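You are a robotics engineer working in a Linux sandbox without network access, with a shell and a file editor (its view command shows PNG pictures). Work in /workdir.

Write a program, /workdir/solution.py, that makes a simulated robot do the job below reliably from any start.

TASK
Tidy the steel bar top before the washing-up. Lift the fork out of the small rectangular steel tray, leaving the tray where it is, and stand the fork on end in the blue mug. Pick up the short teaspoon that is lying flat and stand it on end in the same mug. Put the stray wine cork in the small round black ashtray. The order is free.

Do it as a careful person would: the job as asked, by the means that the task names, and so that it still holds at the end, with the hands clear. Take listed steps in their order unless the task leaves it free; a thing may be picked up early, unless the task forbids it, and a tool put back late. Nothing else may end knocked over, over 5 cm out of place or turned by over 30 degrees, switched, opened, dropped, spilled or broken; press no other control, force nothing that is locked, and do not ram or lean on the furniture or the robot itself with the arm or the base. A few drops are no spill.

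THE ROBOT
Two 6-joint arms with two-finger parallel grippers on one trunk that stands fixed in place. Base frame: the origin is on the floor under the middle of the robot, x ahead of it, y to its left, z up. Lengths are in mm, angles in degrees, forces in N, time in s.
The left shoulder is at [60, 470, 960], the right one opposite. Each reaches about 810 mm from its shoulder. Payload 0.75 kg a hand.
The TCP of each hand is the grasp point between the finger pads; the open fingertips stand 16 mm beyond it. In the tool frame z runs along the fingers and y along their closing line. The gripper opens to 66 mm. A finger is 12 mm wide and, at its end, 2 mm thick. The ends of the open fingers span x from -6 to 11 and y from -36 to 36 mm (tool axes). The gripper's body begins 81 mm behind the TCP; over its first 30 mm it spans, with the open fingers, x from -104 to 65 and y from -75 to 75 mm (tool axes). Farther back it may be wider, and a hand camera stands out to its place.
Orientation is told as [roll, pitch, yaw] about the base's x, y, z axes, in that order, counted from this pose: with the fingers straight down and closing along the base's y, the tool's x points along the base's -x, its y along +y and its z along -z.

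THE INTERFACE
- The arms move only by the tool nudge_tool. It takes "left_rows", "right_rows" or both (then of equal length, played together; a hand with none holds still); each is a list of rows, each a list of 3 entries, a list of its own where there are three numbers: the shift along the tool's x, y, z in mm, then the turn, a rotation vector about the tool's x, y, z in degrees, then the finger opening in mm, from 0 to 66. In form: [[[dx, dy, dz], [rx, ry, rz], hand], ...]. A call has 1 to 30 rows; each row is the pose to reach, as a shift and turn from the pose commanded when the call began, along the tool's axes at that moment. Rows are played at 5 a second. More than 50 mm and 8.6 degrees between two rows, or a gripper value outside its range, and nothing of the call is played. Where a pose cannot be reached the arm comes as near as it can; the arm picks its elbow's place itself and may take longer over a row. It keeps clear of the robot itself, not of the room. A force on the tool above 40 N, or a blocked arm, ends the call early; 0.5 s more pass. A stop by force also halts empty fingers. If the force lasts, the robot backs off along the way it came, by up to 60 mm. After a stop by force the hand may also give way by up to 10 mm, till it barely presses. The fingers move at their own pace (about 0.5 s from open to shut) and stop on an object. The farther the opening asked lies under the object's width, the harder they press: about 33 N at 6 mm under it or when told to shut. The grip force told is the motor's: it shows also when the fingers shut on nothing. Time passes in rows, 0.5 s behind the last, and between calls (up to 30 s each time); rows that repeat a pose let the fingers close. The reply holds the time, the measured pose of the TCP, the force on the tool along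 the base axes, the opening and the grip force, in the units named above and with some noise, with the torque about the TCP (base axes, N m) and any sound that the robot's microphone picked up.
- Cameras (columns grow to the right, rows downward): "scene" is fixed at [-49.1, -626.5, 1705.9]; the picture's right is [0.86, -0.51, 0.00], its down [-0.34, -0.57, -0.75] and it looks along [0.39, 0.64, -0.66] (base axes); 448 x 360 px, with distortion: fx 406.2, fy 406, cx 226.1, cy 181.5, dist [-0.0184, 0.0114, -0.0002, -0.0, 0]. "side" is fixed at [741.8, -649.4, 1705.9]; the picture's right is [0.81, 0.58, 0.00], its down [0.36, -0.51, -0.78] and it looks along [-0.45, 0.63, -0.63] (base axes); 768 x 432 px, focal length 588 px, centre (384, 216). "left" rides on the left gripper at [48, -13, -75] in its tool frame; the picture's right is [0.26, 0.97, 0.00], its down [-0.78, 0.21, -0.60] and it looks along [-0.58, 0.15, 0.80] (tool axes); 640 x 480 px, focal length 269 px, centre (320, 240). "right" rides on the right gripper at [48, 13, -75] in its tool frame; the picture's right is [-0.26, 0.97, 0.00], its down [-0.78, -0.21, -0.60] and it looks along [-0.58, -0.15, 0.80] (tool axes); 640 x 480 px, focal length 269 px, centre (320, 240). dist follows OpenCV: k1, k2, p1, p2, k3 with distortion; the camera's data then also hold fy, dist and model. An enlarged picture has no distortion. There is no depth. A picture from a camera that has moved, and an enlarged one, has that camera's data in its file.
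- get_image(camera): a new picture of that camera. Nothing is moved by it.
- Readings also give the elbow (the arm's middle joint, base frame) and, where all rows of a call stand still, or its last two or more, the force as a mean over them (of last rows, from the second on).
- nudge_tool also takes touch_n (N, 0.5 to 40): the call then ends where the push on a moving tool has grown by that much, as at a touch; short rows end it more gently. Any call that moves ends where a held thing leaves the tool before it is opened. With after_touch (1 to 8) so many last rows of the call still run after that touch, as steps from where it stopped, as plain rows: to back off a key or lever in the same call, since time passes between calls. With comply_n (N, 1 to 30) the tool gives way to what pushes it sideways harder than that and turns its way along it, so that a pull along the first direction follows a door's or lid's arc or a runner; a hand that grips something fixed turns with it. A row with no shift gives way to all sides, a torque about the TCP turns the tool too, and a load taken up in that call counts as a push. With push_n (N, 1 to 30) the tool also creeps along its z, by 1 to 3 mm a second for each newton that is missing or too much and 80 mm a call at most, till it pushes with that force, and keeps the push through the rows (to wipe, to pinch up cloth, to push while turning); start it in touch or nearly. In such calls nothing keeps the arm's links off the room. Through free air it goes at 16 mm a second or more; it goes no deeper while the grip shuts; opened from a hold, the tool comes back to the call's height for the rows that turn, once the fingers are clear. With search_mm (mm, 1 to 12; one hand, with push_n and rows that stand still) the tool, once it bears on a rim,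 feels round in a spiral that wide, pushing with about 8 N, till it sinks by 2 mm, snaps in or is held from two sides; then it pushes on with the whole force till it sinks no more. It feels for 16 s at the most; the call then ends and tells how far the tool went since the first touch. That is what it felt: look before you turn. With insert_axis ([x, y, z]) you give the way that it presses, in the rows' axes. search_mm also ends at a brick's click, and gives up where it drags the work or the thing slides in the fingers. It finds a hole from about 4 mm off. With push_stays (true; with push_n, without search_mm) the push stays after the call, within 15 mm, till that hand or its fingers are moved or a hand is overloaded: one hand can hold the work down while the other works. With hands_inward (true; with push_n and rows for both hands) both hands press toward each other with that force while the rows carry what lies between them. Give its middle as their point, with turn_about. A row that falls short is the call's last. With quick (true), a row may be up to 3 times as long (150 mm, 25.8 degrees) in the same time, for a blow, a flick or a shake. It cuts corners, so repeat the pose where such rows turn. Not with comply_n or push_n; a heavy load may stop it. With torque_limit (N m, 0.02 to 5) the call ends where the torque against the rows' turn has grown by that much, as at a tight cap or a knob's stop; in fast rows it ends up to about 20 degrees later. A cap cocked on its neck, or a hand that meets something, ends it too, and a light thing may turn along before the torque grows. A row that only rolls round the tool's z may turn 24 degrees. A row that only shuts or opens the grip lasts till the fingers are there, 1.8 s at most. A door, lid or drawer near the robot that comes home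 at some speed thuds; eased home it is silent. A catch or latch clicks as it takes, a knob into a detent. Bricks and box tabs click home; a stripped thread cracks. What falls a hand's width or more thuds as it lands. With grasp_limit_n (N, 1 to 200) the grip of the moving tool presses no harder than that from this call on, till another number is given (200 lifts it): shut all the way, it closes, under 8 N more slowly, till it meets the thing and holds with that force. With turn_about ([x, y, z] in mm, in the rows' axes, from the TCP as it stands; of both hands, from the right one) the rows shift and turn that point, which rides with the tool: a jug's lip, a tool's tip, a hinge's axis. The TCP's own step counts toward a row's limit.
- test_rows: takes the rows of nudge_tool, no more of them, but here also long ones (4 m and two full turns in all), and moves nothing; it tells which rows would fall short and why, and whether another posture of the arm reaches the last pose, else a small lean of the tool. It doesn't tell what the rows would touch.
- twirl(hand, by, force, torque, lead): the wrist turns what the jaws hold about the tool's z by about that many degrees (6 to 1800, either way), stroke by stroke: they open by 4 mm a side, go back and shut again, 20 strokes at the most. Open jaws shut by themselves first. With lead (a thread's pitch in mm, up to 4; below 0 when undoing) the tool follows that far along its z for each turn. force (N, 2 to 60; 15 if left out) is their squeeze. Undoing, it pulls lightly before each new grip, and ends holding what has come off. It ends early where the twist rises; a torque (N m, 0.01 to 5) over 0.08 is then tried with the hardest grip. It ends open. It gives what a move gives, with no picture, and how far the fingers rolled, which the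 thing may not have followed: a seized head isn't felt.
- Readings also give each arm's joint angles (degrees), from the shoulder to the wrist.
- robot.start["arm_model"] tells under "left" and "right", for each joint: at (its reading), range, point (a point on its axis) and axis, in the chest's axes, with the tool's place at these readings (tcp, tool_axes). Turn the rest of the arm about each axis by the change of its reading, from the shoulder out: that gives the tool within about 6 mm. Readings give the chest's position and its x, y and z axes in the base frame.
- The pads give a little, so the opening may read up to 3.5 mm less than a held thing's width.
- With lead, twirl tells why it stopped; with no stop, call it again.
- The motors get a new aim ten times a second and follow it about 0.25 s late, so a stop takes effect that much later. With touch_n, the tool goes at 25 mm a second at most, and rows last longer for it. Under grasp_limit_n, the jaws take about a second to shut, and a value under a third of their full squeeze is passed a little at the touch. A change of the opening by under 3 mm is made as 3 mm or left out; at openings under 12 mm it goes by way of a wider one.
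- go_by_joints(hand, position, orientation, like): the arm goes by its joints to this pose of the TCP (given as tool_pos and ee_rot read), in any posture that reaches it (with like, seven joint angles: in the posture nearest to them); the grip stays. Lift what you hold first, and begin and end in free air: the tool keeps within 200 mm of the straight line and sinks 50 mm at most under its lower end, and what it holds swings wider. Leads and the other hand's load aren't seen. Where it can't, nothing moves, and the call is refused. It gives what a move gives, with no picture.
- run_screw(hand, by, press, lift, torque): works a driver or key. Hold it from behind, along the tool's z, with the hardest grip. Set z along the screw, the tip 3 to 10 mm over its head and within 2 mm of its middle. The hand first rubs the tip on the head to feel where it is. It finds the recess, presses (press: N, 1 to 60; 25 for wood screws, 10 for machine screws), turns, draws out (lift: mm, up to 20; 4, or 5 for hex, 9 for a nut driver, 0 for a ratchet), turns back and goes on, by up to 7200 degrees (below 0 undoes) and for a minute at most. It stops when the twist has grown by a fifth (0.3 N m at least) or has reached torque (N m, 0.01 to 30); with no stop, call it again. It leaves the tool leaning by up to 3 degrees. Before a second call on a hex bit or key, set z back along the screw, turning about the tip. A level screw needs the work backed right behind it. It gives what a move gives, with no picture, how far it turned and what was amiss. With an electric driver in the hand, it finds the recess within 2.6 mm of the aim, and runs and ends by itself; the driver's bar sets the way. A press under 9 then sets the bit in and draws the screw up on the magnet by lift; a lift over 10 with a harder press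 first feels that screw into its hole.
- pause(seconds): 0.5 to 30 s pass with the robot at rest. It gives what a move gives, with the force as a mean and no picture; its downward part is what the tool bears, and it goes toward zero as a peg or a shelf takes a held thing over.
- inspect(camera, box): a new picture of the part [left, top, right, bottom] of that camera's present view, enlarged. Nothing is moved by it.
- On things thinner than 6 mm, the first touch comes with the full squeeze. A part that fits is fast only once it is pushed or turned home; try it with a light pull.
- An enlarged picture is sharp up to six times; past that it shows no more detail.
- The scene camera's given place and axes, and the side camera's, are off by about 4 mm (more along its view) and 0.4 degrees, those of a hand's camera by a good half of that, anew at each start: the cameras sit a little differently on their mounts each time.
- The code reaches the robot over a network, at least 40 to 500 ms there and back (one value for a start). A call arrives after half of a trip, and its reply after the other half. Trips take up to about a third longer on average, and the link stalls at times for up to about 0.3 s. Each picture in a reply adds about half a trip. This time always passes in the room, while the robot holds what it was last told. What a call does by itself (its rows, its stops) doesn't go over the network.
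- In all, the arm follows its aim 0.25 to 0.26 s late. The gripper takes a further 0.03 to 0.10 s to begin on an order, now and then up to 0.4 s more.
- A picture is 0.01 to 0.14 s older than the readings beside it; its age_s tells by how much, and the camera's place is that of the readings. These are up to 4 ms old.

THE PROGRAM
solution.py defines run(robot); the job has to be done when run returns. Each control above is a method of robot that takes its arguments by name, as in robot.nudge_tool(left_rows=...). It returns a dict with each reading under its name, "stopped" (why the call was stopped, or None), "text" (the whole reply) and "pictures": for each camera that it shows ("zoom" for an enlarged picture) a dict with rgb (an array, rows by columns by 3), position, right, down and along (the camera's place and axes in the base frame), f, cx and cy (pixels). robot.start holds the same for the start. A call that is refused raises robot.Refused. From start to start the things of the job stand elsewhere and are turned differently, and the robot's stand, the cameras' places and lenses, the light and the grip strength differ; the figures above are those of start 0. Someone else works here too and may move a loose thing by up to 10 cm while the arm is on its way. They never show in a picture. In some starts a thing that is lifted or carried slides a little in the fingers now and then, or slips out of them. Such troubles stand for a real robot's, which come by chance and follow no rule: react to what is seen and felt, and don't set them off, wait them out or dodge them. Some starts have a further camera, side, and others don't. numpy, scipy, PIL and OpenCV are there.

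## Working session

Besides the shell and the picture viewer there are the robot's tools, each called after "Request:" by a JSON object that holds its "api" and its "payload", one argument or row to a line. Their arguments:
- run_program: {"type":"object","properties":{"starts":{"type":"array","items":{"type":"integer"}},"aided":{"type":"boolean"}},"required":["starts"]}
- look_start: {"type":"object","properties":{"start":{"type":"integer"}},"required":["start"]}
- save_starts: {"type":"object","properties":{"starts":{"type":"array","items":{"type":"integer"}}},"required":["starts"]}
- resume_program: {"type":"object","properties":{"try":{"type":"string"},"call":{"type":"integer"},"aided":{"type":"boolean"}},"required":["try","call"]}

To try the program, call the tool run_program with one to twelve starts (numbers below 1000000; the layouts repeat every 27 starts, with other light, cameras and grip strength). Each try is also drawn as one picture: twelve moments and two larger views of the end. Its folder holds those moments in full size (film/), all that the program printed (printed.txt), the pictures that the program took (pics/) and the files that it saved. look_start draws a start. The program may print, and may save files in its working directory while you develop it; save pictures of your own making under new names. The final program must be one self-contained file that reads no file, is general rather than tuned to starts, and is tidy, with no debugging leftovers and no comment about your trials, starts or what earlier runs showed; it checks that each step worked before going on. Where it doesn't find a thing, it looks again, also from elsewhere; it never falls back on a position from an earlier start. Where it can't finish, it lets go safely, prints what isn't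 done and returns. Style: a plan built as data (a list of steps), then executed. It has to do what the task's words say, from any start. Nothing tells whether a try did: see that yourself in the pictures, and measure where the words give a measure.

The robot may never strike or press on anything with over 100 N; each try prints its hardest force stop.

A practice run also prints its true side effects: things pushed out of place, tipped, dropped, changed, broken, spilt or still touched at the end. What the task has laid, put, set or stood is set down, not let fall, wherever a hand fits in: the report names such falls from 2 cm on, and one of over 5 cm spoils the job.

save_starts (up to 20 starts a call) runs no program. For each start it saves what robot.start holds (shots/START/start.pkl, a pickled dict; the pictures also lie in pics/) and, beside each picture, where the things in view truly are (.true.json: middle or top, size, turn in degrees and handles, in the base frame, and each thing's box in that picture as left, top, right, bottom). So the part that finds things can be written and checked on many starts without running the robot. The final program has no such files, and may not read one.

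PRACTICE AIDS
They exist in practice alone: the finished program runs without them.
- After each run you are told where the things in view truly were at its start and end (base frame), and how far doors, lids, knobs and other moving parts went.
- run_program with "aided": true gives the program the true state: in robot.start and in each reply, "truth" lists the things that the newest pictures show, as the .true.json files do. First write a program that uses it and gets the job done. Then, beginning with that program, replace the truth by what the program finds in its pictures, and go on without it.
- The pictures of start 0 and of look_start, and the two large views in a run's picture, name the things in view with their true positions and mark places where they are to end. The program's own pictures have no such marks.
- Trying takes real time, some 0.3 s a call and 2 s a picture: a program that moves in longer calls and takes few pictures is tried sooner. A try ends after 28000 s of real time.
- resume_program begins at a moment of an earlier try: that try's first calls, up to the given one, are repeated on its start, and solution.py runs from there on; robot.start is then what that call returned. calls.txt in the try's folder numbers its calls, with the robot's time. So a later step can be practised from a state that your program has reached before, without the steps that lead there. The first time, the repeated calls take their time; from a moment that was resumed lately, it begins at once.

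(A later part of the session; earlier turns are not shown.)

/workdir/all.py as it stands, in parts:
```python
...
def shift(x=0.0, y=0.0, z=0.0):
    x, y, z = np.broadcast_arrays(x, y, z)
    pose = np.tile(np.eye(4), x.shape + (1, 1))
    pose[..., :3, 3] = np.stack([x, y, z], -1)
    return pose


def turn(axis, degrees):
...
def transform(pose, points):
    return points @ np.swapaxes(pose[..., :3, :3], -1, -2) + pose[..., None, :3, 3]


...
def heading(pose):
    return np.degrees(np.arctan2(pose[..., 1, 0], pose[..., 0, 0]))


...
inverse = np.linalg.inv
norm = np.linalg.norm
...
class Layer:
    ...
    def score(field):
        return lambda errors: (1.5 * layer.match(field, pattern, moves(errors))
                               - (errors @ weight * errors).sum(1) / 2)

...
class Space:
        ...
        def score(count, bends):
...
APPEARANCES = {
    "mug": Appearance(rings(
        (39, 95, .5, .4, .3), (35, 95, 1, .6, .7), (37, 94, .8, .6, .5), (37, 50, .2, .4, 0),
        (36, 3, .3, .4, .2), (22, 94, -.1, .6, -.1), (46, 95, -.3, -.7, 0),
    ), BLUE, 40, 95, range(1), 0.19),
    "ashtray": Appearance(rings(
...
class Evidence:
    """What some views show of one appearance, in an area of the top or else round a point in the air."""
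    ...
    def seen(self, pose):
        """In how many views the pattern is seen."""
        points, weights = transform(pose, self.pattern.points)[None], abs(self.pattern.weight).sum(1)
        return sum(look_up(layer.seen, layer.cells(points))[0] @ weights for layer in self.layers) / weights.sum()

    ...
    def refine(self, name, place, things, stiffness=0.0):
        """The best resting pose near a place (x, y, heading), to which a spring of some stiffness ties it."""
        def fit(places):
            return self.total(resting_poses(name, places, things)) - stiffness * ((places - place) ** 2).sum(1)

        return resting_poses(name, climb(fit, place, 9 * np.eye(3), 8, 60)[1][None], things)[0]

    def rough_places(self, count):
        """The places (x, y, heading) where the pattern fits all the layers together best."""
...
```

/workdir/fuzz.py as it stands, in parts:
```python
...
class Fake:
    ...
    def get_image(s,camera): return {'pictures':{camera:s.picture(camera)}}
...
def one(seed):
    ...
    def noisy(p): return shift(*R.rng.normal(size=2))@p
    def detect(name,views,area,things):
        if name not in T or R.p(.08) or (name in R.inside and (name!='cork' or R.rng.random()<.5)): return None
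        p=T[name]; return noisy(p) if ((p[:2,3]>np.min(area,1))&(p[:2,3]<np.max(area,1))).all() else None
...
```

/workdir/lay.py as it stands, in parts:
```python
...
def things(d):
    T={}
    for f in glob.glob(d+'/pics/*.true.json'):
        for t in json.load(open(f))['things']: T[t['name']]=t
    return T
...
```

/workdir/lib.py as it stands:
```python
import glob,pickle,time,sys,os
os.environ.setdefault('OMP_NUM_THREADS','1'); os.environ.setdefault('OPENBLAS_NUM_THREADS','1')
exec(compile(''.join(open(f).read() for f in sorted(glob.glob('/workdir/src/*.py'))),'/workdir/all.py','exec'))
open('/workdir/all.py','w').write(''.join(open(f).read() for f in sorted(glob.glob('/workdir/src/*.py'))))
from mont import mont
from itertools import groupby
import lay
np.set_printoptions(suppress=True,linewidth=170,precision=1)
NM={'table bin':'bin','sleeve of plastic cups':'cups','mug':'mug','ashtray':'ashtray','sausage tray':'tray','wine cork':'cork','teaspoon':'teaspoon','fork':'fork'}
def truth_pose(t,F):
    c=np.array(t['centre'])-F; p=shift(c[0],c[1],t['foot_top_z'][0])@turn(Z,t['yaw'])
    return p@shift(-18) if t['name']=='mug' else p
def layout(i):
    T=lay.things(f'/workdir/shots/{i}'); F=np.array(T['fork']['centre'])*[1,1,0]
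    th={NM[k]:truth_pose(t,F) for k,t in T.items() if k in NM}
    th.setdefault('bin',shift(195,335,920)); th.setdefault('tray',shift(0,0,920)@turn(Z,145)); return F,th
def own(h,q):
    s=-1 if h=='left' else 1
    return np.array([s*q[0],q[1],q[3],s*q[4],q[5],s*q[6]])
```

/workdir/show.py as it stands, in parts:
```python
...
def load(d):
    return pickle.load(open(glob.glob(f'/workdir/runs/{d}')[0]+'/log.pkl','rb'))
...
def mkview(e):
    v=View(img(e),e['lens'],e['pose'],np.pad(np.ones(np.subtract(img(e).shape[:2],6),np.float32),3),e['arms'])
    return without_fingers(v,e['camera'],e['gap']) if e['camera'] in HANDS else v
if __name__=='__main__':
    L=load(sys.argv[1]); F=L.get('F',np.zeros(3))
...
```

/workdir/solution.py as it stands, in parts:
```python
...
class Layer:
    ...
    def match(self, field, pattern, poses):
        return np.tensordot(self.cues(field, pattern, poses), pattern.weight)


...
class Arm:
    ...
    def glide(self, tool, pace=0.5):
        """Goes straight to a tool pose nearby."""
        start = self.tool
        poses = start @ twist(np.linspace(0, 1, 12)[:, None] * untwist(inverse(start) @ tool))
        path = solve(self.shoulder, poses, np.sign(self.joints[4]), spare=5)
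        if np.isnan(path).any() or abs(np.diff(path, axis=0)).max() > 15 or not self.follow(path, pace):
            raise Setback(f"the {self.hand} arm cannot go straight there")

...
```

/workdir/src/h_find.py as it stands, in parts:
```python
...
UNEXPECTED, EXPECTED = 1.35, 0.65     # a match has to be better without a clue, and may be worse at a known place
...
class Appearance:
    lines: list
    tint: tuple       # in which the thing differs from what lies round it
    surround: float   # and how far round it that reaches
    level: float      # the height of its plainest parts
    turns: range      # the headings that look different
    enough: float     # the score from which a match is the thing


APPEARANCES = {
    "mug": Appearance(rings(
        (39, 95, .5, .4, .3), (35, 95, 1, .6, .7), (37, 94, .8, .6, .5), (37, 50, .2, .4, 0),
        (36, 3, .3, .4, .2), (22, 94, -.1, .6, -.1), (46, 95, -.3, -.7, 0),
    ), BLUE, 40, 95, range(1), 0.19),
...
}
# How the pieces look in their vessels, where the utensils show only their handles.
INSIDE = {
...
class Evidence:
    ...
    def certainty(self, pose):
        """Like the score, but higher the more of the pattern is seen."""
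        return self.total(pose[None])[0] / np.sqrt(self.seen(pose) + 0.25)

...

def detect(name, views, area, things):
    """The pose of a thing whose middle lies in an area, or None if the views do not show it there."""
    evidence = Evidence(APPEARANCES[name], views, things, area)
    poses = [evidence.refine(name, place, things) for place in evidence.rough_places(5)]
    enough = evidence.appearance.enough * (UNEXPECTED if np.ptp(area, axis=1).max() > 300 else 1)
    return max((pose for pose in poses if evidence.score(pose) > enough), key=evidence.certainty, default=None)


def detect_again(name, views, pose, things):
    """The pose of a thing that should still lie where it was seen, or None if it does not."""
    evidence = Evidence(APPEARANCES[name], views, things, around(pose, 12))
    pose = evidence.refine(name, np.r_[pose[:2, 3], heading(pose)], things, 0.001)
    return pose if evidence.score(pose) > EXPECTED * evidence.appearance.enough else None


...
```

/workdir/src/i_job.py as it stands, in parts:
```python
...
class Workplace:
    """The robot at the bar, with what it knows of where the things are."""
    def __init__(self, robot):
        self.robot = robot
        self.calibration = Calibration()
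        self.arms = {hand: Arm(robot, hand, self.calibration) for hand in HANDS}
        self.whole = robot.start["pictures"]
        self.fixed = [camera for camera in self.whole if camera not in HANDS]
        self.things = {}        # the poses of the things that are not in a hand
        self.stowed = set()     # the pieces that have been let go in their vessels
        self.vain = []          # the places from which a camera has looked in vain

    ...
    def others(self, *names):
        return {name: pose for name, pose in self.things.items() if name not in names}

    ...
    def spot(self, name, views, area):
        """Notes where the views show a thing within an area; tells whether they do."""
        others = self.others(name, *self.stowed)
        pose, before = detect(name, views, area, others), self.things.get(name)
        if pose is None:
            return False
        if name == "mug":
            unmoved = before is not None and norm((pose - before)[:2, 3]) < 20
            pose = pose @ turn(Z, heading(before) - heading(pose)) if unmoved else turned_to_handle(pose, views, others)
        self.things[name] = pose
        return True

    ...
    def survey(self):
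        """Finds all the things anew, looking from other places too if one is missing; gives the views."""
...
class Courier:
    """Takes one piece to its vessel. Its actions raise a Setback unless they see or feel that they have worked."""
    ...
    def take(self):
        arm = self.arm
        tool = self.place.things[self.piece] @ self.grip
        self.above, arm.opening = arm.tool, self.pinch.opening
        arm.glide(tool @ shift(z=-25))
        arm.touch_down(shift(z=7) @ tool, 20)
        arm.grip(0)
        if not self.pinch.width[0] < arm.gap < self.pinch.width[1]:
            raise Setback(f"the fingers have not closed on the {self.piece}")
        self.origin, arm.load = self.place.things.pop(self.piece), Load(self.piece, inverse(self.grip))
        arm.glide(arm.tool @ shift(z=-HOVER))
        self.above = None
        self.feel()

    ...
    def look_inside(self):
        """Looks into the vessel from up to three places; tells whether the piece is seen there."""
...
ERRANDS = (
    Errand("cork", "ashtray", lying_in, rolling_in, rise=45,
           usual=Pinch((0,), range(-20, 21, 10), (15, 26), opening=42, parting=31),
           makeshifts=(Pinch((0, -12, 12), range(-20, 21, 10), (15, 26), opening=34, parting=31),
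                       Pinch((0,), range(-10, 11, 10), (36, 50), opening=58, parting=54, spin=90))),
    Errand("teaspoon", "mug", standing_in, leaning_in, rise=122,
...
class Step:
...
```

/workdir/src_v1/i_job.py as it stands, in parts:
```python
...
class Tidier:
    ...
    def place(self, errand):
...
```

```bash
cd /workdir; cat > t67.py <<'E'
from show import *
for d in sorted(glob.glob('runs/*/log.pkl')):
    try: L=pickle.load(open(d,'rb'))
    except Exception as e: continue
    out=[]
    for n in('fork','teaspoon','cork'):
        seq=[]
        for i,c in enumerate(L['calls']):
            t=c['truth'].get(n)
            if t and t['centre'][2]<945 and (c['phase'] or '').split()[0] in('approach','survey','confirm'):
                k=(int(round(t['tilt']/10)*10))
                if n!='cork' and (not seq or seq[-1][0]!=k): seq.append((k,i,round(t['centre'][2])))
        if any(k>20 for k,_,_ in seq): out.append((n,seq))
    if out: print(d.split('/')[1],out)
E
python t67.py; python show.py 035_start22 'take teaspoon' | cut -c1-200; python show.py 035_start12 'take teaspoon' | cut -c1-200 | sed -n 8,30p
```

```text
76 take teasp l 6 tcp [-40.4 163.3 954.6] err [-0.7 -0.1 -1.2] F [-9. 21. -2.] gap 21.9  (array([-14., 156., 927.]), -177.0, 0)
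77 take teasp l 6 tcp [-22.9 161.  943.7] err [ 0.4  1.6 -0.6] F [-10.  22.   0.] gap 21.9  (array([-14., 156., 927.]), -177.0, 0)
78 take teasp l 1 tcp [-22.2 159.3 942.1] err [ 0.7 -1.7 -1.6] F [-10.  24.  -1.] gap 21.9  (array([-14., 156., 927.]), -177.0, 0)
79 take teasp l 1 tcp [-21.9 159.  942.4] err [ 0.2 -0.3  0.3] F [-3.  7.  4.] gap 21.9  (array([-14., 156., 927.]), -177.0, 0)
80 take teasp l 1 tcp [-22.4 157.5 943.1] err [-0.4 -1.5  0.7] F [ 1. -4.  8.] gap 21.9  (array([-14., 156., 927.]), -177.0, 0)
81 take teasp l 1 tcp [-22.  157.3 941.9] err [ 0.3 -0.2 -1.2] F [-2.  1.  9.] gap 22.2  (array([-14., 156., 927.]), -177.0, 0)
82 take teasp l 1 tcp [-21.5 157.7 941.8] err [ 0.5  0.4 -0.1] F [  2. -13.  14.] gap 22.2  (array([-14., 156., 927.]), -177.0, 0)
83 take teasp l 1 tcp [-21.9 157.6 942.6] err [-0.4 -0.1  0.8] F [-6. 16.  0.] gap 21.3  (array([-14., 156., 927.]), -177.0, 0)
84 take teasp l 1 tcp [-22.4 158.2 942.1] err [-0.5  0.5 -0.6] F [-4. 10.  2.] gap 4.2  (array([-14., 156., 927.]), -180.0, 7)
85 take teasp l 8 tcp [-58.3 170.7 976.5] err [ 0.4  3.1 -5.8] F [  7. -17.  -3.] gap 4.2  (array([-50., 168., 962.]), -180.0, 9)
86 take teaspoon get_image {'camera': 'left'}
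109 take teasp r 6 tcp [-71.4 183.6 962.2] err [0.  1.9 0.7] F [3. 4. 8.] gap 30.0  (array([-20., 200., 927.]), 83.0, 3)
110 take teasp r 6 tcp [-70.9 185.9 945. ] err [0.  0.8 1.4] F [2. 3. 6.] gap 30.0  (array([-20., 200., 927.]), 83.0, 3)
111 take teasp r 1 tcp [-70.6 186.3 941.3] err [ 0.4  0.4 -3.7] F [2. 5. 7.] gap 30.0  (array([-20., 200., 927.]), 83.0, 3)
112 take teasp r 1 tcp [-70.1 185.4 938.7] err [ 0.5 -0.9 -2.6] F [3. 4. 7.] gap 30.0  (array([-20., 200., 927.]), 83.0, 3)
113 take teasp r 1 tcp [-69.8 185.7 935.1] err [ 0.2  0.3 -3.6] F [ 3.  6. 10.] gap 30.0  (array([-20., 200., 927.]), 83.0, 3)
114 take teasp r 1 tcp [-70.  186.  934.7] err [-0.1  0.4 -0.4] F [ 7. 10. 17.] gap 29.7  (array([-20., 200., 927.]), 83.0, 3)
115 take teasp r 1 tcp [-70.3 186.  935. ] err [-0.4 -0.   0.3] F [ 8. 10. 19.] gap 29.7  (array([-20., 200., 927.]), 83.0, 3)
116 take teasp r 1 tcp [-70.3 186.  935. ] err [0. 0. 0.] F [-3. -3.  6.] gap 29.7  (array([-20., 200., 927.]), 83.0, 3)
117 take teasp r 1 tcp [-69.1 185.7 935.5] err [ 1.3 -0.3  0.5] F [-3. -4.  5.] gap 0.0  (array([-20., 200., 927.]), 83.0, 3)
128 take teasp r 6 tcp [-23.9 153.5 961.3] err [-0.9 -1.   0.2] F [2. 0. 6.] gap 30.0  (array([-20., 200., 927.]), 83.0, 3)
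129 take teasp r 6 tcp [-23.9 160.8 940.9] err [-2.2 -0.5 -3.2] F [-13. -15.  -2.] gap 30.0  (array([-20., 200., 927.]), 83.0, 3)
130 take teasp r 1 tcp [-22.7 162.  939. ] err [ 1.3  1.2 -1.8] F [-10. -11.  -0.] gap 30.0  (array([-20., 200., 927.]), 83.0, 3)
131 take teasp r 1 tcp [-21.7 162.9 938.4] err [ 1.   0.9 -0.6] F [-2. -3.  3.] gap 30.0  (array([-20., 200., 927.]), 83.0, 3)
132 take teasp r 1 tcp [-21.2 164.9 937.5] err [ 0.5  2.  -0.9] F [4. 3. 8.] gap 30.0  (array([-20., 200., 927.]), 83.0, 3)
133 take teasp r 1 tcp [-20.8 165.2 935.3] err [ 0.4  0.3 -2.2] F [4. 2. 9.] gap 30.0  (array([-20., 200., 927.]), 83.0, 3)
134 take teasp r 1 tcp [-20.6 165.2 935.3] err [ 0.2  0.  -0. ] F [ 9.  8. 16.] gap 29.7  (array([-20., 200., 927.]), 83.0, 3)
135 take teasp r 1 tcp [-20.5 165.1 934.7] err [ 0.1 -0.1 -0.5] F [ 7.  5. 18.] gap 29.4  (array([-20., 200., 927.]), 83.0, 3)
136 take teasp r 1 tcp [-20.7 165.4 935.7] err [-0.2  0.2  1. ] F [-4. -5.  6.] gap 29.7  (array([-20., 200., 927.]), 83.0, 3)
137 take teasp r 1 tcp [-19.1 163.9 934.7] err [ 1.6 -1.4 -1. ] F [ 0. -2.  8.] gap 6.9  (array([-15., 199., 927.]), 80.0, 6)
138 take teasp r 8 tcp [-25.4 147.2 979.7] err [-3.2 -1.1 -7.7] F [ -1.   0. -10.] gap 6.9  (array([-21., 182., 971.]), 80.0, 6)
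139 take teaspoon get_image {'camera': 'right'}
97 take teasp r 1 tcp [-11.2 208.4 938.9] err [0. 0. 0.] F [ 2. -1. 16.] gap 22.7  (array([-30., 205., 927.]), -163.0, 0)
98 take teasp r 1 tcp [-11.2 208.4 938.9] err [0. 0. 0.] F [-5. -6.  7.] gap 22.7  (array([-30., 205., 927.]), -163.0, 0)
99 take teasp r 1 tcp [-11.4 208.5 937.9] err [-0.3  0.2 -0.9] F [-7. -8.  3.] gap 1.6  (array([-29., 203., 930.]), -151.0, 76)
100 take teasp r 8 tcp [-18.1 190.8 982.3] err [-3.2 -0.7 -7.8] F [ 2.  4. -6.] gap 1.6  (array([-35., 185., 976.]), -151.0, 76)
101 take teaspoon get_image {'camera': 'right'}
122 take teasp r 6 tcp [-32.5 200.7 956.3] err [-0.3  2.4 -1.6] F [-7. -6.  2.] gap 29.7  (array([-78., 237., 927.]), 141.0, 18)
123 take teasp r 6 tcp [-41.7 205.8 939.5] err [ 0.4 -1.2 -4.3] F [24. 20.  1.] gap 29.7  (array([-78., 237., 927.]), 141.0, 18)
124 take teasp r 1 tcp [-41.4 206.1 938.3] err [ 0.3  0.2 -1.2] F [23. 20.  0.] gap 29.7  (array([-78., 237., 927.]), 141.0, 18)
125 take teasp r 1 tcp [-41.9 206.8 935.6] err [-0.5  0.7 -2.7] F [22. 19.  2.] gap 29.7  (array([-78., 237., 927.]), 141.0, 18)
126 take teasp r 1 tcp [-41.7 207.  934.5] err [ 0.3  0.2 -1.1] F [22. 20.  2.] gap 29.7  (array([-78., 237., 927.]), 141.0, 18)
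127 take teasp r 1 tcp [-41.6 207.1 935.4] err [0.1 0.  0.8] F [18. 14.  3.] gap 29.7  (array([-78., 237., 927.]), 141.0, 18)
128 take teasp r 1 tcp [-41.8 206.8 935. ] err [-0.2 -0.2 -0.3] F [20. 16.  6.] gap 29.7  (array([-78., 237., 927.]), 141.0, 18)
129 take teasp r 1 tcp [-41.7 206.8 934.8] err [ 0.1 -0.  -0.2] F [20. 15.  8.] gap 29.7  (array([-78., 237., 927.]), 141.0, 18)
130 take teasp r 1 tcp [-41.4 207.1 935.2] err [0.3 0.2 0.4] F [13.  9.  8.] gap 30.0  (array([-78., 237., 927.]), 141.0, 18)
131 take teasp r 1 tcp [-42.7 206.  938.4] err [-1.3 -1.1  3.3] F [-7. -7. -8.] gap 29.7  (array([-78., 237., 927.]), 141.0, 18)
132 take teasp r 1 tcp [-42.5 206.3 939.9] err [0.3 0.3 1.4] F [-6. -6. -5.] gap 0.0  (array([-80., 236., 927.]), 143.0, 0)
143 take teasp r 6 tcp [-44.1 205.1 959.8] err [ 0.4 -0.  -2. ] F [3. 3. 6.] gap 30.0  (array([-80., 236., 927.]), 143.0, 0)
144 take teasp r 6 tcp [-47.3 210.7 946.7] err [ 0.6 -1.2  1.8] F [3. 2. 6.] gap 30.0  (array([-80., 236., 927.]), 143.0, 0)
145 take teasp r 1 tcp [-48.6 210.9 942.7] err [-1.4  0.2 -4. ] F [3. 3. 6.] gap 30.0  (array([-80., 236., 927.]), 143.0, 0)
146 take teasp r 1 tcp [-49.5 211.1 939.5] err [-0.9  0.2 -3.1] F [2. 4. 6.] gap 30.0  (array([-80., 236., 927.]), 143.0, 0)
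147 take teasp r 1 tcp [-49.3 211.7 938.2] err [ 0.2  0.6 -1.3] F [ 6.  4. 11.] gap 30.0  (array([-80., 236., 927.]), 143.0, 0)
148 take teasp r 1 tcp [-49.  211.6 937.9] err [ 0.3 -0.2 -0.3] F [ 0. -3. 11.] gap 30.5  (array([-80., 236., 927.]), 143.0, 0)
149 take teasp r 1 tcp [-48.8 211.8 937.9] err [0.2 0.2 0. ] F [ 8.  4. 17.] gap 30.5  (array([-80., 236., 927.]), 143.0, 0)Traceback (most recent call last):
  File "/workdir/t67.py", line 8, in <module>
    for i,c in enumerate(L['calls']):
                         ~^^^^^^^^^
TypeError: list indices must be integers or slices, not str
```

```bash
cd /workdir; sed -i 's/^    out=\[\]/    if not isinstance(L,dict): continue\n    out=[]/' t67.py; python t67.py; python show.py 035_start22 'lower teaspoon' 'release teaspoon' 'approach teaspoon' | cut -c1-200 | sed -n 8,45p
```

```text
034_start12 [('fork', [(0, 10, 935), (60, 215, 933)])]
034_start5 [('fork', [(0, 10, 935), (30, 315, 938)])]
035_start5 [('fork', [(0, 10, 935), (100, 218, 929)])]
74 approach teaspoon inspect {'camera': 'scene', 'box': [112, 187, 274, 317]}
75 approach teaspoon inspect {'camera': 'side', 'box': [255, 240, 461, 356]}
88 lower teas l 6 tcp [-66.8 240.  961.8] err [ 1.1 -0.6  1. ] F [ 1. -2.  5.] gap 4.2  (array([-70., 230., 947.]), 85.0, 11)
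89 lower teas l 5 tcp [-67.7 241.4 948.2] err [ 0.1  0.8 -1.1] F [ 3. -3.  5.] gap 4.2  (array([-72., 232., 933.]), 85.0, 10)
90 lower teas l 1 tcp [-67.9 241.6 946. ] err [-0.2  0.2 -2.3] F [ 2. -2.  5.] gap 4.2  (array([-72., 232., 930.]), 85.0, 10)
91 lower teas l 1 tcp [-68.  241.8 942.8] err [-0.2  0.2 -3.2] F [ 3. -1.  6.] gap 4.2  (array([-72., 232., 928.]), 85.0, 11)
92 lower teas l 1 tcp [-67.8 240.7 942.3] err [ 0.2 -1.  -0.5] F [ 3. -4.  9.] gap 4.2  (array([-71., 231., 927.]), 85.0, 12)
93 lower teas l 1 tcp [-67.1 240.5 942.1] err [ 0.7 -0.2 -0.2] F [ 5. -2. 11.] gap 4.2  (array([-71., 230., 927.]), 85.0, 13)
94 lower teas l 1 tcp [-67.  240.  942.2] err [ 0.1 -0.5  0. ] F [ 4. -2. 12.] gap 4.2  (array([-71., 230., 927.]), 85.0, 13)
95 lower teas l 1 tcp [-66.5 239.6 942. ] err [ 0.5 -0.4 -0.2] F [ 2.  0. 13.] gap 4.2  (array([-70., 229., 927.]), 85.0, 13)
96 lower teas l 1 tcp [-67.3 240.1 942.2] err [-0.8  0.6  0.1] F [-6.  3.  4.] gap 3.9  (array([-71., 230., 927.]), 85.0, 16)
97 release te l 1 tcp [-71.3 240.5 942.9] err [-4.   0.3  0.8] F [-10.   7.   4.] gap 21.3  (array([-69., 230., 927.]), 85.0, 0)
98 release te l 6 tcp [-68.2 245.7 963.8] err [ 1.8  1.3 -3.5] F [-1. -1. -8.] gap 21.9  (array([-69., 230., 927.]), 85.0, 0)
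99 release te l 7 tcp [ -61.9  268.4 1006.7] err [0.1 0.7 1.2] F [ 2. -4. -6.] gap 21.9  (array([-69., 230., 927.]), 85.0, 0)
100 approach t l 20 tcp [-125.   703.4 1185.4] err [ 1.9  0.7 -1.8] F [ 0. -2. -8.] gap 66.0  (array([-69., 230., 927.]), 85.0, 0)
101 approach t r 21 tcp [ -83.7  192.9 1052.5] err [-4.1  2.1  0.8] F [ -7. -12.  -3.] gap 66.0  (array([-69., 230., 927.]), 85.0, 0)
102 approach teaspoon get_image {'camera': 'right'}
103 approach teaspoon inspect {'camera': 'scene', 'box': [137, 164, 281, 279]}
104 approach teaspoon inspect {'camera': 'side', 'box': [237, 208, 437, 321]}
105 approach t r 6 tcp [-72.4 174.7 990. ] err [-0.3 -3.6 -1.2] F [-1. -2.  4.] gap 66.0  (array([-69., 230., 927.]), 85.0, 0)
106 approach teaspoon get_image {'camera': 'right'}
107 approach teaspoon inspect {'camera': 'scene', 'box': [138, 164, 282, 280]}
108 approach teaspoon inspect {'camera': 'side', 'box': [239, 208, 438, 320]}
120 approach t r 7 tcp [ -76.   190.8 1051.2] err [-2.  -0.4 -0.5] F [ 1. -0. -8.] gap 66.0  (array([-20., 200., 927.]), 83.0, 3)
121 approach teaspoon get_image {'camera': 'right'}
122 approach teaspoon inspect {'camera': 'scene', 'box': [138, 165, 282, 281]}
123 approach teaspoon inspect {'camera': 'side', 'box': [240, 209, 439, 321]}
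124 approach t r 7 tcp [-24.  149.7 993.5] err [2.4 1.1 3.6] F [4. 2. 8.] gap 66.0  (array([-20., 200., 927.]), 83.0, 3)
125 approach teaspoon get_image {'camera': 'right'}
126 approach teaspoon inspect {'camera': 'scene', 'box': [132, 180, 287, 304]}
127 approach teaspoon inspect {'camera': 'side', 'box': [257, 221, 460, 335]}
145 lower teas r 11 tcp [ 185.7  168.2 1096. ] err [-0.7  1.3  0.6] F [2. 3. 6.] gap 6.9  (array([ 191.,  174., 1060.]), 36.0, 90)
146 lower teas r 11 tcp [ 186.3  167.8 1049.4] err [-0.1  1.   2.1] F [1. 2. 4.] gap 6.9  (array([ 192.,  173., 1013.]), -10.0, 90)
147 lower teas r 1 tcp [ 186.1  167.6 1045. ] err [-0.2 -0.2 -4.5] F [2. 4. 4.] gap 6.9  (array([ 192.,  173., 1009.]), -17.0, 90)
148 lower teas r 1 tcp [ 186.5  168.1 1042.2] err [ 0.5  0.5 -2.8] F [-2.  0.  4.] gap 6.9  (array([ 192.,  173., 1006.]), 2.0, 90)
149 lower teas r 1 tcp [ 187.8  167.6 1039.6] err [ 1.2 -0.4 -2.6] F [-1.  1.  4.] gap 6.9  (array([ 193.,  173., 1003.]), -5.0, 90)
150 lower teas r 1 tcp [ 187.3  167.4 1036.3] err [-0.5 -0.2 -3.2] F [1. 2. 4.] gap 6.9  (array([ 193.,  173., 1001.]), 14.0, 90)
151 lower teas r 1 tcp [ 188.5  167.1 1033.9] err [ 1.2 -0.4 -2.4] F [2. 2. 3.] gap 6.9  (array([193., 173., 997.]), 22.0, 90)
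```

```bash
cd /workdir; cat > t68.py <<'E'
from show import *
from multiprocessing import Pool
cv2.setNumThreads(1)
def rolled(app,roll):
    axis=shift(-80,0,3)@turn(Y,-5)
    lines=[(transform(axis@turn(X,roll)@inverse(axis),p),w) for p,w in app.lines]
    return replace(app,lines=lines)
ROLLS=(0,63,-63,80,-80,100,-100)
def job(a):
    run,k=a; L=load(run); d=L['detects'][k]; F=np.r_[L['calls'][-1]['state'][:2],0]
    t=[c['truth']['fork'] for c in L['calls'] if 'fork' in c['truth']][-1]; c=np.array(t['centre'])-F
    views=[mkview(L['views'][n]) for n in d['views']]; out=f"{run} {d['call']} {len(views)} true {c[:2]} {t['yaw']} {t['tilt']}"
    for r in ROLLS:
        E=Evidence(rolled(APPEARANCES['fork'],r),views,d['things'],d['area'])
        P=[E.refine('fork',pl,d['things']) for pl in E.rough_places(5)]
        good=[p for p in P if norm(p[:2,3]-c[:2])<20 and abs((heading(p)-t['yaw']+180)%360-180)<20]
        bad=[p for p in P if norm(p[:2,3]-c[:2])>60]
        g=max(good,key=E.score,default=None)
        out+=f"\n   {r}: "+(f"{E.score(g):.3f} {g[:2,3]} {heading(g):.0f}" if g is not None else '-')+f" | false {max(map(E.score,bad),default=0):.3f}"
    return out
if __name__=='__main__':
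    J=[]
    for run,n in(('034_start12',215),('035_start5',218)):
        L=load(run); J+=[(run,k) for k,d in enumerate(L['detects']) if d['name']=='fork' and d['call']>n][:3]
    for o in Pool(2).imap(job,J): print(o)
E
nproc; time python t68.py
```

```text
2
034_start12 219 3 true [-18.5 187. ] 23.0 63
   0: 0.090 [-12.7 191.4] 27 | false 0.072
   63: - | false 0.091
   -63: 0.131 [-16.9 190. ] 28 | false 0.085
   80: - | false 0.087
   -80: 0.109 [-10.2 195. ] 28 | false 0.082
   100: 0.077 [-24.3 188.7] 30 | false 0.070
   -100: 0.120 [-21.  190.5] 28 | false 0.083
034_start12 234 8 true [-18.5 187. ] 23.0 63
   0: 0.106 [-12.  187.5] 26 | false 0.092
   63: - | false 0.097
   -63: 0.133 [-20.7 186. ] 28 | false 0.098
   80: - | false 0.089
   -80: 0.131 [-21.7 185.8] 28 | false 0.089
   100: - | false 0.079
   -100: 0.117 [-16.9 185.5] 25 | false 0.088
034_start12 248 16 true [-18.5 187. ] 23.0 63
   0: 0.120 [-12.7 187.3] 26 | false 0.097
   63: - | false 0.116
   -63: 0.154 [-20.5 185.9] 28 | false 0.106
   80: - | false 0.100
   -80: 0.152 [-21.6 185.6] 29 | false 0.096
   100: - | false 0.098
   -100: 0.129 [-17.2 185.1] 27 | false 0.090
035_start5 222 3 true [-69.5 187.4] 54.0 99
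   0: 0.109 [-76.6 179.6] 61 | false 0.073
   63: 0.112 [-70.  184.5] 59 | false 0.077
   -63: 0.158 [-68.9 191.1] 61 | false 0.071
   80: - | false 0.074
   -80: 0.158 [-69.3 188.5] 60 | false 0.072
   100: 0.113 [-69.1 186.1] 59 | false 0.098
   -100: 0.147 [-68.7 188.9] 60 | false 0.076
035_start5 237 8 true [-69.5 187.4] 54.0 99
   0: 0.156 [-65.7 188.8] 56 | false 0.091
   63: - | false 0.093
   -63: 0.170 [-70.3 185.1] 58 | false 0.091
   80: - | false 0.089
   -80: 0.191 [-69.2 187.5] 59 | false 0.110
   100: - | false 0.070
   -100: 0.175 [-69.3 186.8] 59 | false 0.129
035_start5 251 16 true [-69.5 187.4] 54.0 99
   0: 0.165 [-66.2 188.4] 56 | false 0.095
   63: - | false 0.096
   -63: 0.197 [-66.2 193.5] 60 | false 0.094
   80: - | false 0.073
   -80: 0.213 [-69.  187.8] 59 | false 0.091
   100: - | false 0.144
   -100: 0.189 [-69.3 187.2] 59 | false 0.143
real	1m17.096s
user	1m58.273s
sys	0m3.579s
```

```bash
cd /workdir; cat > t69.py <<'E'
from t68 import *
def job(a):
    run,k=a; L=load(run); d=L['detects'][k]; F=np.r_[L['calls'][-1]['state'][:2],0]
    t=[c['truth']['fork'] for c in L['calls'][:d['call']] if 'fork' in c['truth']][-1]; c=np.array(t['centre'])-F
    views=[mkview(L['views'][n]) for n in d['views']]; out=f"{run} {d['call']} {len(views)} z {c[2]:.0f}"
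    for r in (0,75,-75):
        E=Evidence(rolled(APPEARANCES['fork'],r),views,d['things'],d['area'])
        P=[E.refine('fork',pl,d['things']) for pl in E.rough_places(5)]
        bad=[p for p in P if c[2]>960 or norm(p[:2,3]-c[:2])>40]; b=max(bad,key=E.score,default=None)
        out+=f" | {r}: "+(f"{E.score(b):.3f} {b[:2,3].round()} seen {E.seen(b):.1f}" if b is not None else '-')
    return out
if __name__=='__main__':
    J=[]
    for f in sorted(glob.glob('runs/*/log.pkl'))[-45:]:
        run=f.split('/')[1]; L=load(run)
        if not isinstance(L,dict) or run in('034_start12','035_start5'): continue
        ks=[k for k,d in enumerate(L['detects']) if d['name']=='fork' and np.ptp(d['area'],axis=1).max()>300 and None not in d['views']]
        J+=[(run,k) for k in ks[1:3]]+[(run,k) for k in ks[:1] if len(J)%3==0]
    print(len(J))
    for o in Pool(2).imap(job,J[-50:]): print(o,flush=True)
E
time python t69.py
```

```text
22
012_start19 25 8 z 935 | 0: 0.142 [-12. 175.] seen 4.5 | 75: 0.142 [ -8. 171.] seen 4.5 | -75: 0.140 [-10. 187.] seen 4.5
012_start23 195 8 z 1023 | 0: 0.096 [-89. 285.] seen 3.6 | 75: 0.094 [ 19. 217.] seen 5.6 | -75: 0.088 [-76. 282.] seen 3.8
012_start23 222 8 z 1023 | 0: 0.117 [192.  45.] seen 3.1 | 75: 0.135 [157.  56.] seen 2.7 | -75: 0.105 [-54. -88.] seen 2.9
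012_start26 207 8 z 1024 | 0: 0.108 [186.  49.] seen 3.1 | 75: 0.106 [ -20. -129.] seen 2.8 | -75: 0.079 [ -13. -128.] seen 3.1
012_start26 234 8 z 1024 | 0: 0.120 [193. 479.] seen 0.9 | 75: 0.123 [157.  52.] seen 2.8 | -75: 0.118 [159.  51.] seen 2.3
012_start26 25 8 z 935 | 0: 0.146 [-41. 162.] seen 5.8 | 75: 0.090 [-83. 169.] seen 5.9 | -75: 0.122 [160.  52.] seen 2.6
012_start27 25 8 z 935 | 0: 0.176 [-46. 180.] seen 6.0 | 75: 0.140 [43.  2.] seen 3.6 | -75: 0.143 [42.  9.] seen 3.9
013_start30 106 8 z 935 | 0: 0.160 [-27. 145.] seen 4.3 | 75: 0.127 [ -4. 148.] seen 4.0 | -75: 0.140 [  1. 151.] seen 4.2
013_start34 97 8 z 935 | 0: 0.144 [-137.  177.] seen 4.9 | 75: 0.140 [-135.  234.] seen 5.0 | -75: 0.133 [-135.  213.] seen 4.9
013_start35 25 8 z 935 | 0: 0.171 [-63. 187.] seen 5.9 | 75: 0.136 [-86. 186.] seen 5.8 | -75: 0.128 [-49. 185.] seen 6.0
014_start34 90 8 z 935 | 0: 0.144 [-137.  176.] seen 4.9 | 75: 0.138 [-135.  235.] seen 5.0 | -75: 0.132 [-135.  214.] seen 4.9
016_start44 135 8 z 935 | 0: 0.159 [-44. 235.] seen 5.4 | 75: 0.141 [89.  5.] seen 3.5 | -75: 0.135 [-39. 236.] seen 5.7
016_start44 213 8 z 935 | 0: 0.151 [-136.  564.] seen 2.8 | 75: 0.171 [-134.  562.] seen 2.7 | -75: 0.094 [-17. 353.] seen 4.6
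016_start50 143 8 z 935 | 0: 0.166 [-54. 183.] seen 5.7 | 75: 0.127 [-61. 187.] seen 5.7 | -75: 0.108 [-39. 177.] seen 5.6
016_start50 242 8 z 935 | 0: 0.099 [40.  2.] seen 3.0 | 75: 0.065 [-87. 393.] seen 5.2 | -75: 0.120 [42.  2.] seen 2.9
016_start51 25 8 z 935 | 0: 0.151 [-16. 157.] seen 5.0 | 75: 0.102 [ -3. 156.] seen 4.1 | -75: 0.121 [ -0. 155.] seen 4.5
022_start77 177 8 z 944 | 0: 0.129 [-30.  -2.] seen 4.0 | 75: 0.093 [-139.  523.] seen 3.7 | -75: 0.126 [-133.  534.] seen 3.7
027_start91 164 8 z 935 | 0: 0.174 [42. -6.] seen 3.1 | 75: 0.149 [91. -8.] seen 2.9 | -75: 0.159 [58. -5.] seen 3.1
034_start2 25 8 z 935 | 0: 0.202 [-24. 157.] seen 5.0 | 75: 0.173 [ -6. 161.] seen 4.5 | -75: 0.197 [  7. 165.] seen 3.8
034_start5 245 8 z 935 | 0: 0.163 [41. -2.] seen 2.7 | 75: 0.154 [43. -4.] seen 2.7 | -75: 0.151 [42.  3.] seen 2.7
034_start5 297 8 z 935 | 0: 0.164 [42.  6.] seen 2.6 | 75: 0.089 [ 11. 590.] seen 5.2 | -75: 0.148 [42.  8.] seen 2.7
035_start12 25 8 z 935 | 0: 0.146 [-18. 210.] seen 5.4 | 75: 0.109 [  2. 215.] seen 4.8 | -75: 0.127 [-57. 190.] seen 5.6
real	1m31.640s
user	2m49.583s
sys	0m7.398s
```

```bash
cd /workdir; python - <<'E'
p='src/h_find.py'; s=open(p).read()
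old=s[s.index("def detect(name, views, area, things):"):s.index("def detect_again")]
new='''def detect(name, views, area, things, upset=False):
    """The pose of a thing whose middle lies in an area, or None if the views do not show it there."""
    def matches(appearance):
        evidence = Evidence(appearance, views, things, area)
        poses = [evidence.refine(name, place, things) for place in evidence.rough_places(5)]
        enough = appearance.enough * (UNEXPECTED if np.ptp(area, axis=1).max() > 300 else 1)
        return [(pose, evidence.certainty(pose)) for pose in poses if evidence.score(pose) > enough]

    found = matches(APPEARANCES[name])
    if upset and not found:
        found = [match for appearance in ON_ITS_SIDE.get(name, ()) for match in matches(appearance)]
    return max(found, key=lambda match: match[1])[0] if found else None


'''
s=s.replace(old,new)
s=s.replace('''    enough: float     # the score from which a match is the thing

''','''    enough: float     # the score from which a match is the thing

    def rolled(self, axis, degrees, enough):
        move = axis @ turn(X, degrees) @ inverse(axis)
        return replace(self, lines=[(transform(move, points), weight) for points, weight in self.lines], enough=enough)

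''')
s=s.replace('''# How the pieces look in their vessels''','''FORK_HANDLE = shift(-80, 0, 3) @ turn(Y, -5)
ON_ITS_SIDE = {"fork": [APPEARANCES["fork"].rolled(FORK_HANDLE, degrees, 0.105) for degrees in (-75, 75)]}
# How the pieces look in their vessels''')
open(p,'w').write(s)
p='src/i_job.py'; s=open(p).read()
s=s.replace('''        self.stowed = set()     # the pieces that have been let go in their vessels
''','''        self.handled = set()    # the pieces that the fingers have felt for, and may have turned over
        self.stowed = set()     # the pieces that have been let go in their vessels
''')
s=s.replace('''        others = self.others(name, *self.stowed)
        pose, before = detect(name, views, area, others), self.things.get(name)
''','''        others = self.others(name, *self.stowed)
        pose, before = detect(name, views, area, others, name in self.handled - self.stowed), self.things.get(name)
''')
s=s.replace('''        arm.glide(tool @ shift(z=-25))
''','''        self.place.handled.add(self.piece)
        arm.glide(tool @ shift(z=-25))
''')
open(p,'w').write(s)
s=open('fuzz.py').read().replace("def detect(name,views,area,things):","def detect(name,views,area,things,upset=0):"); open('fuzz.py','w').write(s)
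E
cat > resume_shim.py <<'E'

_run2=run; _init=Workplace.__init__; _mp=make_plan
def _init2(s,robot):
    _init(s,robot); s.handled={'fork'}
Workplace.__init__=_init2
def make_plan(place):
    plan=_mp(place)
    def seat():
        place.stowed|={'cork','teaspoon'}; place.survey()
        for e in ERRANDS[:2]:
            c=Courier(place,e); place.things[e.piece]=place.things[e.vessel]@e.settling(e.piece,e.vessel)[0]; c.look_inside()
    return [plan[0],Step('seat',[(seat,always)])]+plan[5:]
def run(robot):
    st=robot.start; st['pictures']={}
    for c in('scene','side','left','right'):
        try: st['pictures'][c]=robot.get_image(camera=c)['pictures'][c]
        except Exception: pass
    _run2(robot)
E
./build.sh log && cat resume_shim.py >> solution.py; python -m py_compile solution.py; sed -n 214,219p runs/035_start5/calls.txt | cut -c1-150; sed -n 211,216p runs/034_start12/calls.txt | cut -c1-150; python show.py 035_start5 'release fork' 'approach fork' | cut -c1-170 | tail -12; python show.py 034_start12 'release fork' | cut -c1-170
```

```text
214 381.5 s nudge_tool
215 382.6 s nudge_tool
216 385.1 s nudge_tool
217 387.1 s nudge_tool
218 389.3 s nudge_tool
219 393.6 s nudge_tool
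211 348.3 s nudge_tool
212 349.3 s nudge_tool
213 350.9 s nudge_tool
214 352.6 s nudge_tool
215 354.7 s nudge_tool
216 358.6 s nudge_tool
192 approach fork inspect {'camera': 'side', 'box': [203, 253, 520, 432]}
193 approach f r 16 tcp [ -0.3  21.1 992.6] err [-0.4  2.2 -1.6] F [1. 0. 3.] gap 66.0  (array([  0.,   0., 935.]), 178.0, 0)
194 approach fork get_image {'camera': 'right'}
195 approach fork inspect {'camera': 'scene', 'box': [240, 207, 430, 360]}
196 approach fork inspect {'camera': 'side', 'box': [203, 253, 521, 432]}
216 release fo r 1 tcp [-62.9 187.5 946.5] err [0.  0.  0.9] F [1. 1. 1.] gap 21.8  (array([-71., 186., 929.]), 54.0, 99)
217 release fo r 6 tcp [-62.7 184.5 972.4] err [-0.8 -1.4  0.3] F [-1.  0. -8.] gap 21.8  (array([-71., 186., 929.]), 54.0, 99)
218 release fo r 7 tcp [ -56.5  176.8 1019.7] err [-0.5  0.4  1.3] F [-1.  0. -8.] gap 21.8  (array([-71., 186., 929.]), 54.0, 99)
219 approach f r 16 tcp [ -63.7  145.3 1049.6] err [ 1.4 -0.6 -2.6] F [14. 14.  6.] gap 65.6  (array([-71., 186., 929.]), 54.0, 99)
220 approach fork get_image {'camera': 'right'}
221 approach fork inspect {'camera': 'scene', 'box': [171, 190, 343, 328]}
222 approach fork inspect {'camera': 'side', 'box': [249, 210, 496, 348]}
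213 release fo r 1 tcp [-10.5 184.3 942.5] err [ 0.  -0.7 -0.4] F [ 0. -1.  2.] gap 21.9  (array([-22., 187., 933.]), 23.0, 63)
214 release fo r 6 tcp [ -8.6 180.6 963.6] err [ 0.5 -1.  -4.1] F [-0.  1. -9.] gap 21.9  (array([-22., 187., 933.]), 23.0, 63)
215 release fo r 7 tcp [  -0.3  165.1 1013.1] err [ 0.  -0.2  2.5] F [-2. -1. -9.] gap 21.9  (array([-22., 187., 933.]), 23.0, 63)
```

Request:
{"api": "resume_program", "payload": {
  "try": "035_start5",
  "call": 218,
  "aided": true
}}

```text
start 5: the program ran to its end; ended at 596 s after 107 calls; force stops 0; side effects: none; picture: runs/036_start5/film.png
truly, at the start (base frame, mm): fork middle [420.0, -230.0, 935.0], turned 178.0 degrees; mug middle [650.0, -60.0, 968.0], turned 79.0 degrees; teaspoon middle [355.0, -19.0, 927.0], turned -41.0 degrees; wine cork middle [462.0, 45.0, 931.0], turned 122.0 degrees; ashtray middle [312.0, 200.0, 934.0], turned -120.0 degrees; white beer tap middle [470.0, 535.0, 1275.0], turned to -0.0 degrees (shut 0.0, open 50.0); dark beer tap middle [470.0, 335.0, 1275.0], turned to 0.0 degrees (shut 0.0, open 50.0); cherry beer tap middle [470.0, 225.0, 1275.0], turned to -0.0 degrees (shut 0.0, open 50.0); sleeve of plastic cups middle [525.0, 250.0, 1020.0], turned 0.0 degrees; sink spout middle [602.0, -602.0, 1035.0], turned to -26.0 degrees (shut -42.0, open 42.0); sausage tray middle [420.0, -230.0, 932.0], turned 145.0 degrees; spray bottle trigger middle [625.0, 313.0, 1113.0], turned to -0.0 degrees (shut 0.0, open 20.0); spray bottle middle [635.0, 285.0, 1039.0], turned -70.0 degrees; hot tap middle [679.0, -581.0, 967.0], turned to 0.0 degrees (shut 0.0, open 180.0)
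truly, at the end (base frame, mm): fork middle [718.0, -45.0, 933.0], turned 71.0 degrees; mug middle [644.0, -63.0, 968.0], turned 80.0 degrees; teaspoon middle [626.0, -82.0, 987.0], turned 6.0 degrees; wine cork middle [308.0, 197.0, 939.0], turned -13.0 degrees; ashtray middle [312.0, 200.0, 934.0], turned -119.0 degrees; white beer tap middle [470.0, 535.0, 1275.0], turned to -0.0 degrees (shut 0.0, open 50.0); dark beer tap middle [470.0, 335.0, 1275.0], turned to 0.0 degrees (shut 0.0, open 50.0); cherry beer tap middle [470.0, 225.0, 1275.0], turned to -0.0 degrees (shut 0.0, open 50.0); sleeve of plastic cups middle [525.0, 250.0, 1020.0], turned 0.0 degrees; sink spout middle [602.0, -602.0, 1035.0], turned to -26.0 degrees (shut -42.0, open 42.0); spray bottle trigger middle [625.0, 313.0, 1113.0], turned to -0.0 degrees (shut 0.0, open 20.0); sausage tray middle [420.0, -230.0, 932.0], turned 145.0 degrees; spray bottle middle [635.0, 285.0, 1039.0], turned -70.0 degrees
truly, parts that move: white beer tap turns from 0 (shut) to 50 (open) degrees: -0 at the start, -0 to -0 on the way, -0 at the end; dark beer tap turns from 0 (shut) to 50 (open) degrees: 0 at the start, 0 to 0 on the way, 0 at the end; cherry beer tap turns from 0 (shut) to 50 (open) degrees: -0 at the start, -0 to -0 on the way, -0 at the end; sink spout turns from -42 (shut) to 42 (open) degrees: -26 at the start, -26 to -26 on the way, -26 at the end; spray bottle trigger turns from 0 (shut) to 20 (open) degrees: -0 at the start, -0 to -0 on the way, -0 at the end; hot tap turns from 0 (shut) to 180 (open) degrees: 0 at the start, 0 to 0 on the way, 0 at the end; amber beer tap turns from 0 (shut) to 50 (open) degrees: 0 at the start, 0 to 0 on the way, 0 at the end
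cork inside 0.26
teaspoon inside 0.24
Setback: [60 lower fork] the fork has caught on something
fork inside 0.1
fork inside 0.12
fork inside 0.11
cpu 67 calls 103
```

Request:
{"api": "resume_program", "payload": {
  "try": "034_start12",
  "call": 215,
  "aided": true
}}

```text
start 12: the program ran to its end; ended at 567 s after 103 calls; force stops 0; side effects: none; picture: runs/037_start12/film.png
truly, at the start (base frame, mm): fork middle [420.0, -230.0, 935.0], turned 178.0 degrees; mug middle [610.0, -134.0, 968.0], turned -84.0 degrees; teaspoon middle [390.0, -25.0, 927.0], turned -163.0 degrees; wine cork middle [330.0, 75.0, 931.0], turned 83.0 degrees; ashtray middle [417.0, 235.0, 934.0], turned 73.0 degrees; dark beer tap middle [470.0, 335.0, 1275.0], turned to 0.0 degrees (shut 0.0, open 50.0); cherry beer tap middle [470.0, 225.0, 1275.0], turned to -0.0 degrees (shut 0.0, open 50.0); sleeve of plastic cups middle [525.0, 250.0, 1020.0], turned 0.0 degrees; sink spout middle [602.0, -602.0, 1035.0], turned to -26.0 degrees (shut -42.0, open 42.0); sausage tray middle [420.0, -230.0, 932.0], turned 145.0 degrees; spray bottle middle [635.0, 285.0, 1039.0], turned -70.0 degrees; hot tap middle [679.0, -581.0, 967.0], turned to 0.0 degrees (shut 0.0, open 180.0)
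truly, at the end (base frame, mm): fork middle [627.0, -96.0, 1010.0], turned -152.0 degrees; mug middle [610.0, -134.0, 968.0], turned -84.0 degrees; teaspoon middle [628.0, -125.0, 989.0], turned -155.0 degrees; wine cork middle [415.0, 233.0, 939.0], turned 27.0 degrees; ashtray middle [416.0, 235.0, 934.0], turned 73.0 degrees; dark beer tap middle [470.0, 335.0, 1275.0], turned to 0.0 degrees (shut 0.0, open 50.0); cherry beer tap middle [470.0, 225.0, 1275.0], turned to -0.0 degrees (shut 0.0, open 50.0); sleeve of plastic cups middle [525.0, 250.0, 1020.0], turned 0.0 degrees; sink spout middle [602.0, -602.0, 1035.0], turned to -26.0 degrees (shut -42.0, open 42.0); sausage tray middle [420.0, -230.0, 932.0], turned 145.0 degrees; spray bottle middle [635.0, 285.0, 1039.0], turned -70.0 degrees
truly, parts that move: dark beer tap turns from 0 (shut) to 50 (open) degrees: 0 at the start, 0 to 0 on the way, 0 at the end; cherry beer tap turns from 0 (shut) to 50 (open) degrees: -0 at the start, -0 to -0 on the way, -0 at the end; sink spout turns from -42 (shut) to 42 (open) degrees: -26 at the start, -26 to -26 on the way, -26 at the end; hot tap turns from 0 (shut) to 180 (open) degrees: 0 at the start, 0 to 0 on the way, 0 at the end; white beer tap turns from 0 (shut) to 50 (open) degrees: -0 at the start, -0 to -0 on the way, -0 at the end; spray bottle trigger turns from 0 (shut) to 20 (open) degrees: -0 at the start, -0 to -0 on the way, -0 at the end
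cork inside 0.27
teaspoon inside 0.2
Setback: [56 approach fork] the fork is not seen under the hand
fork inside 0.21
cpu 69 calls 99
```

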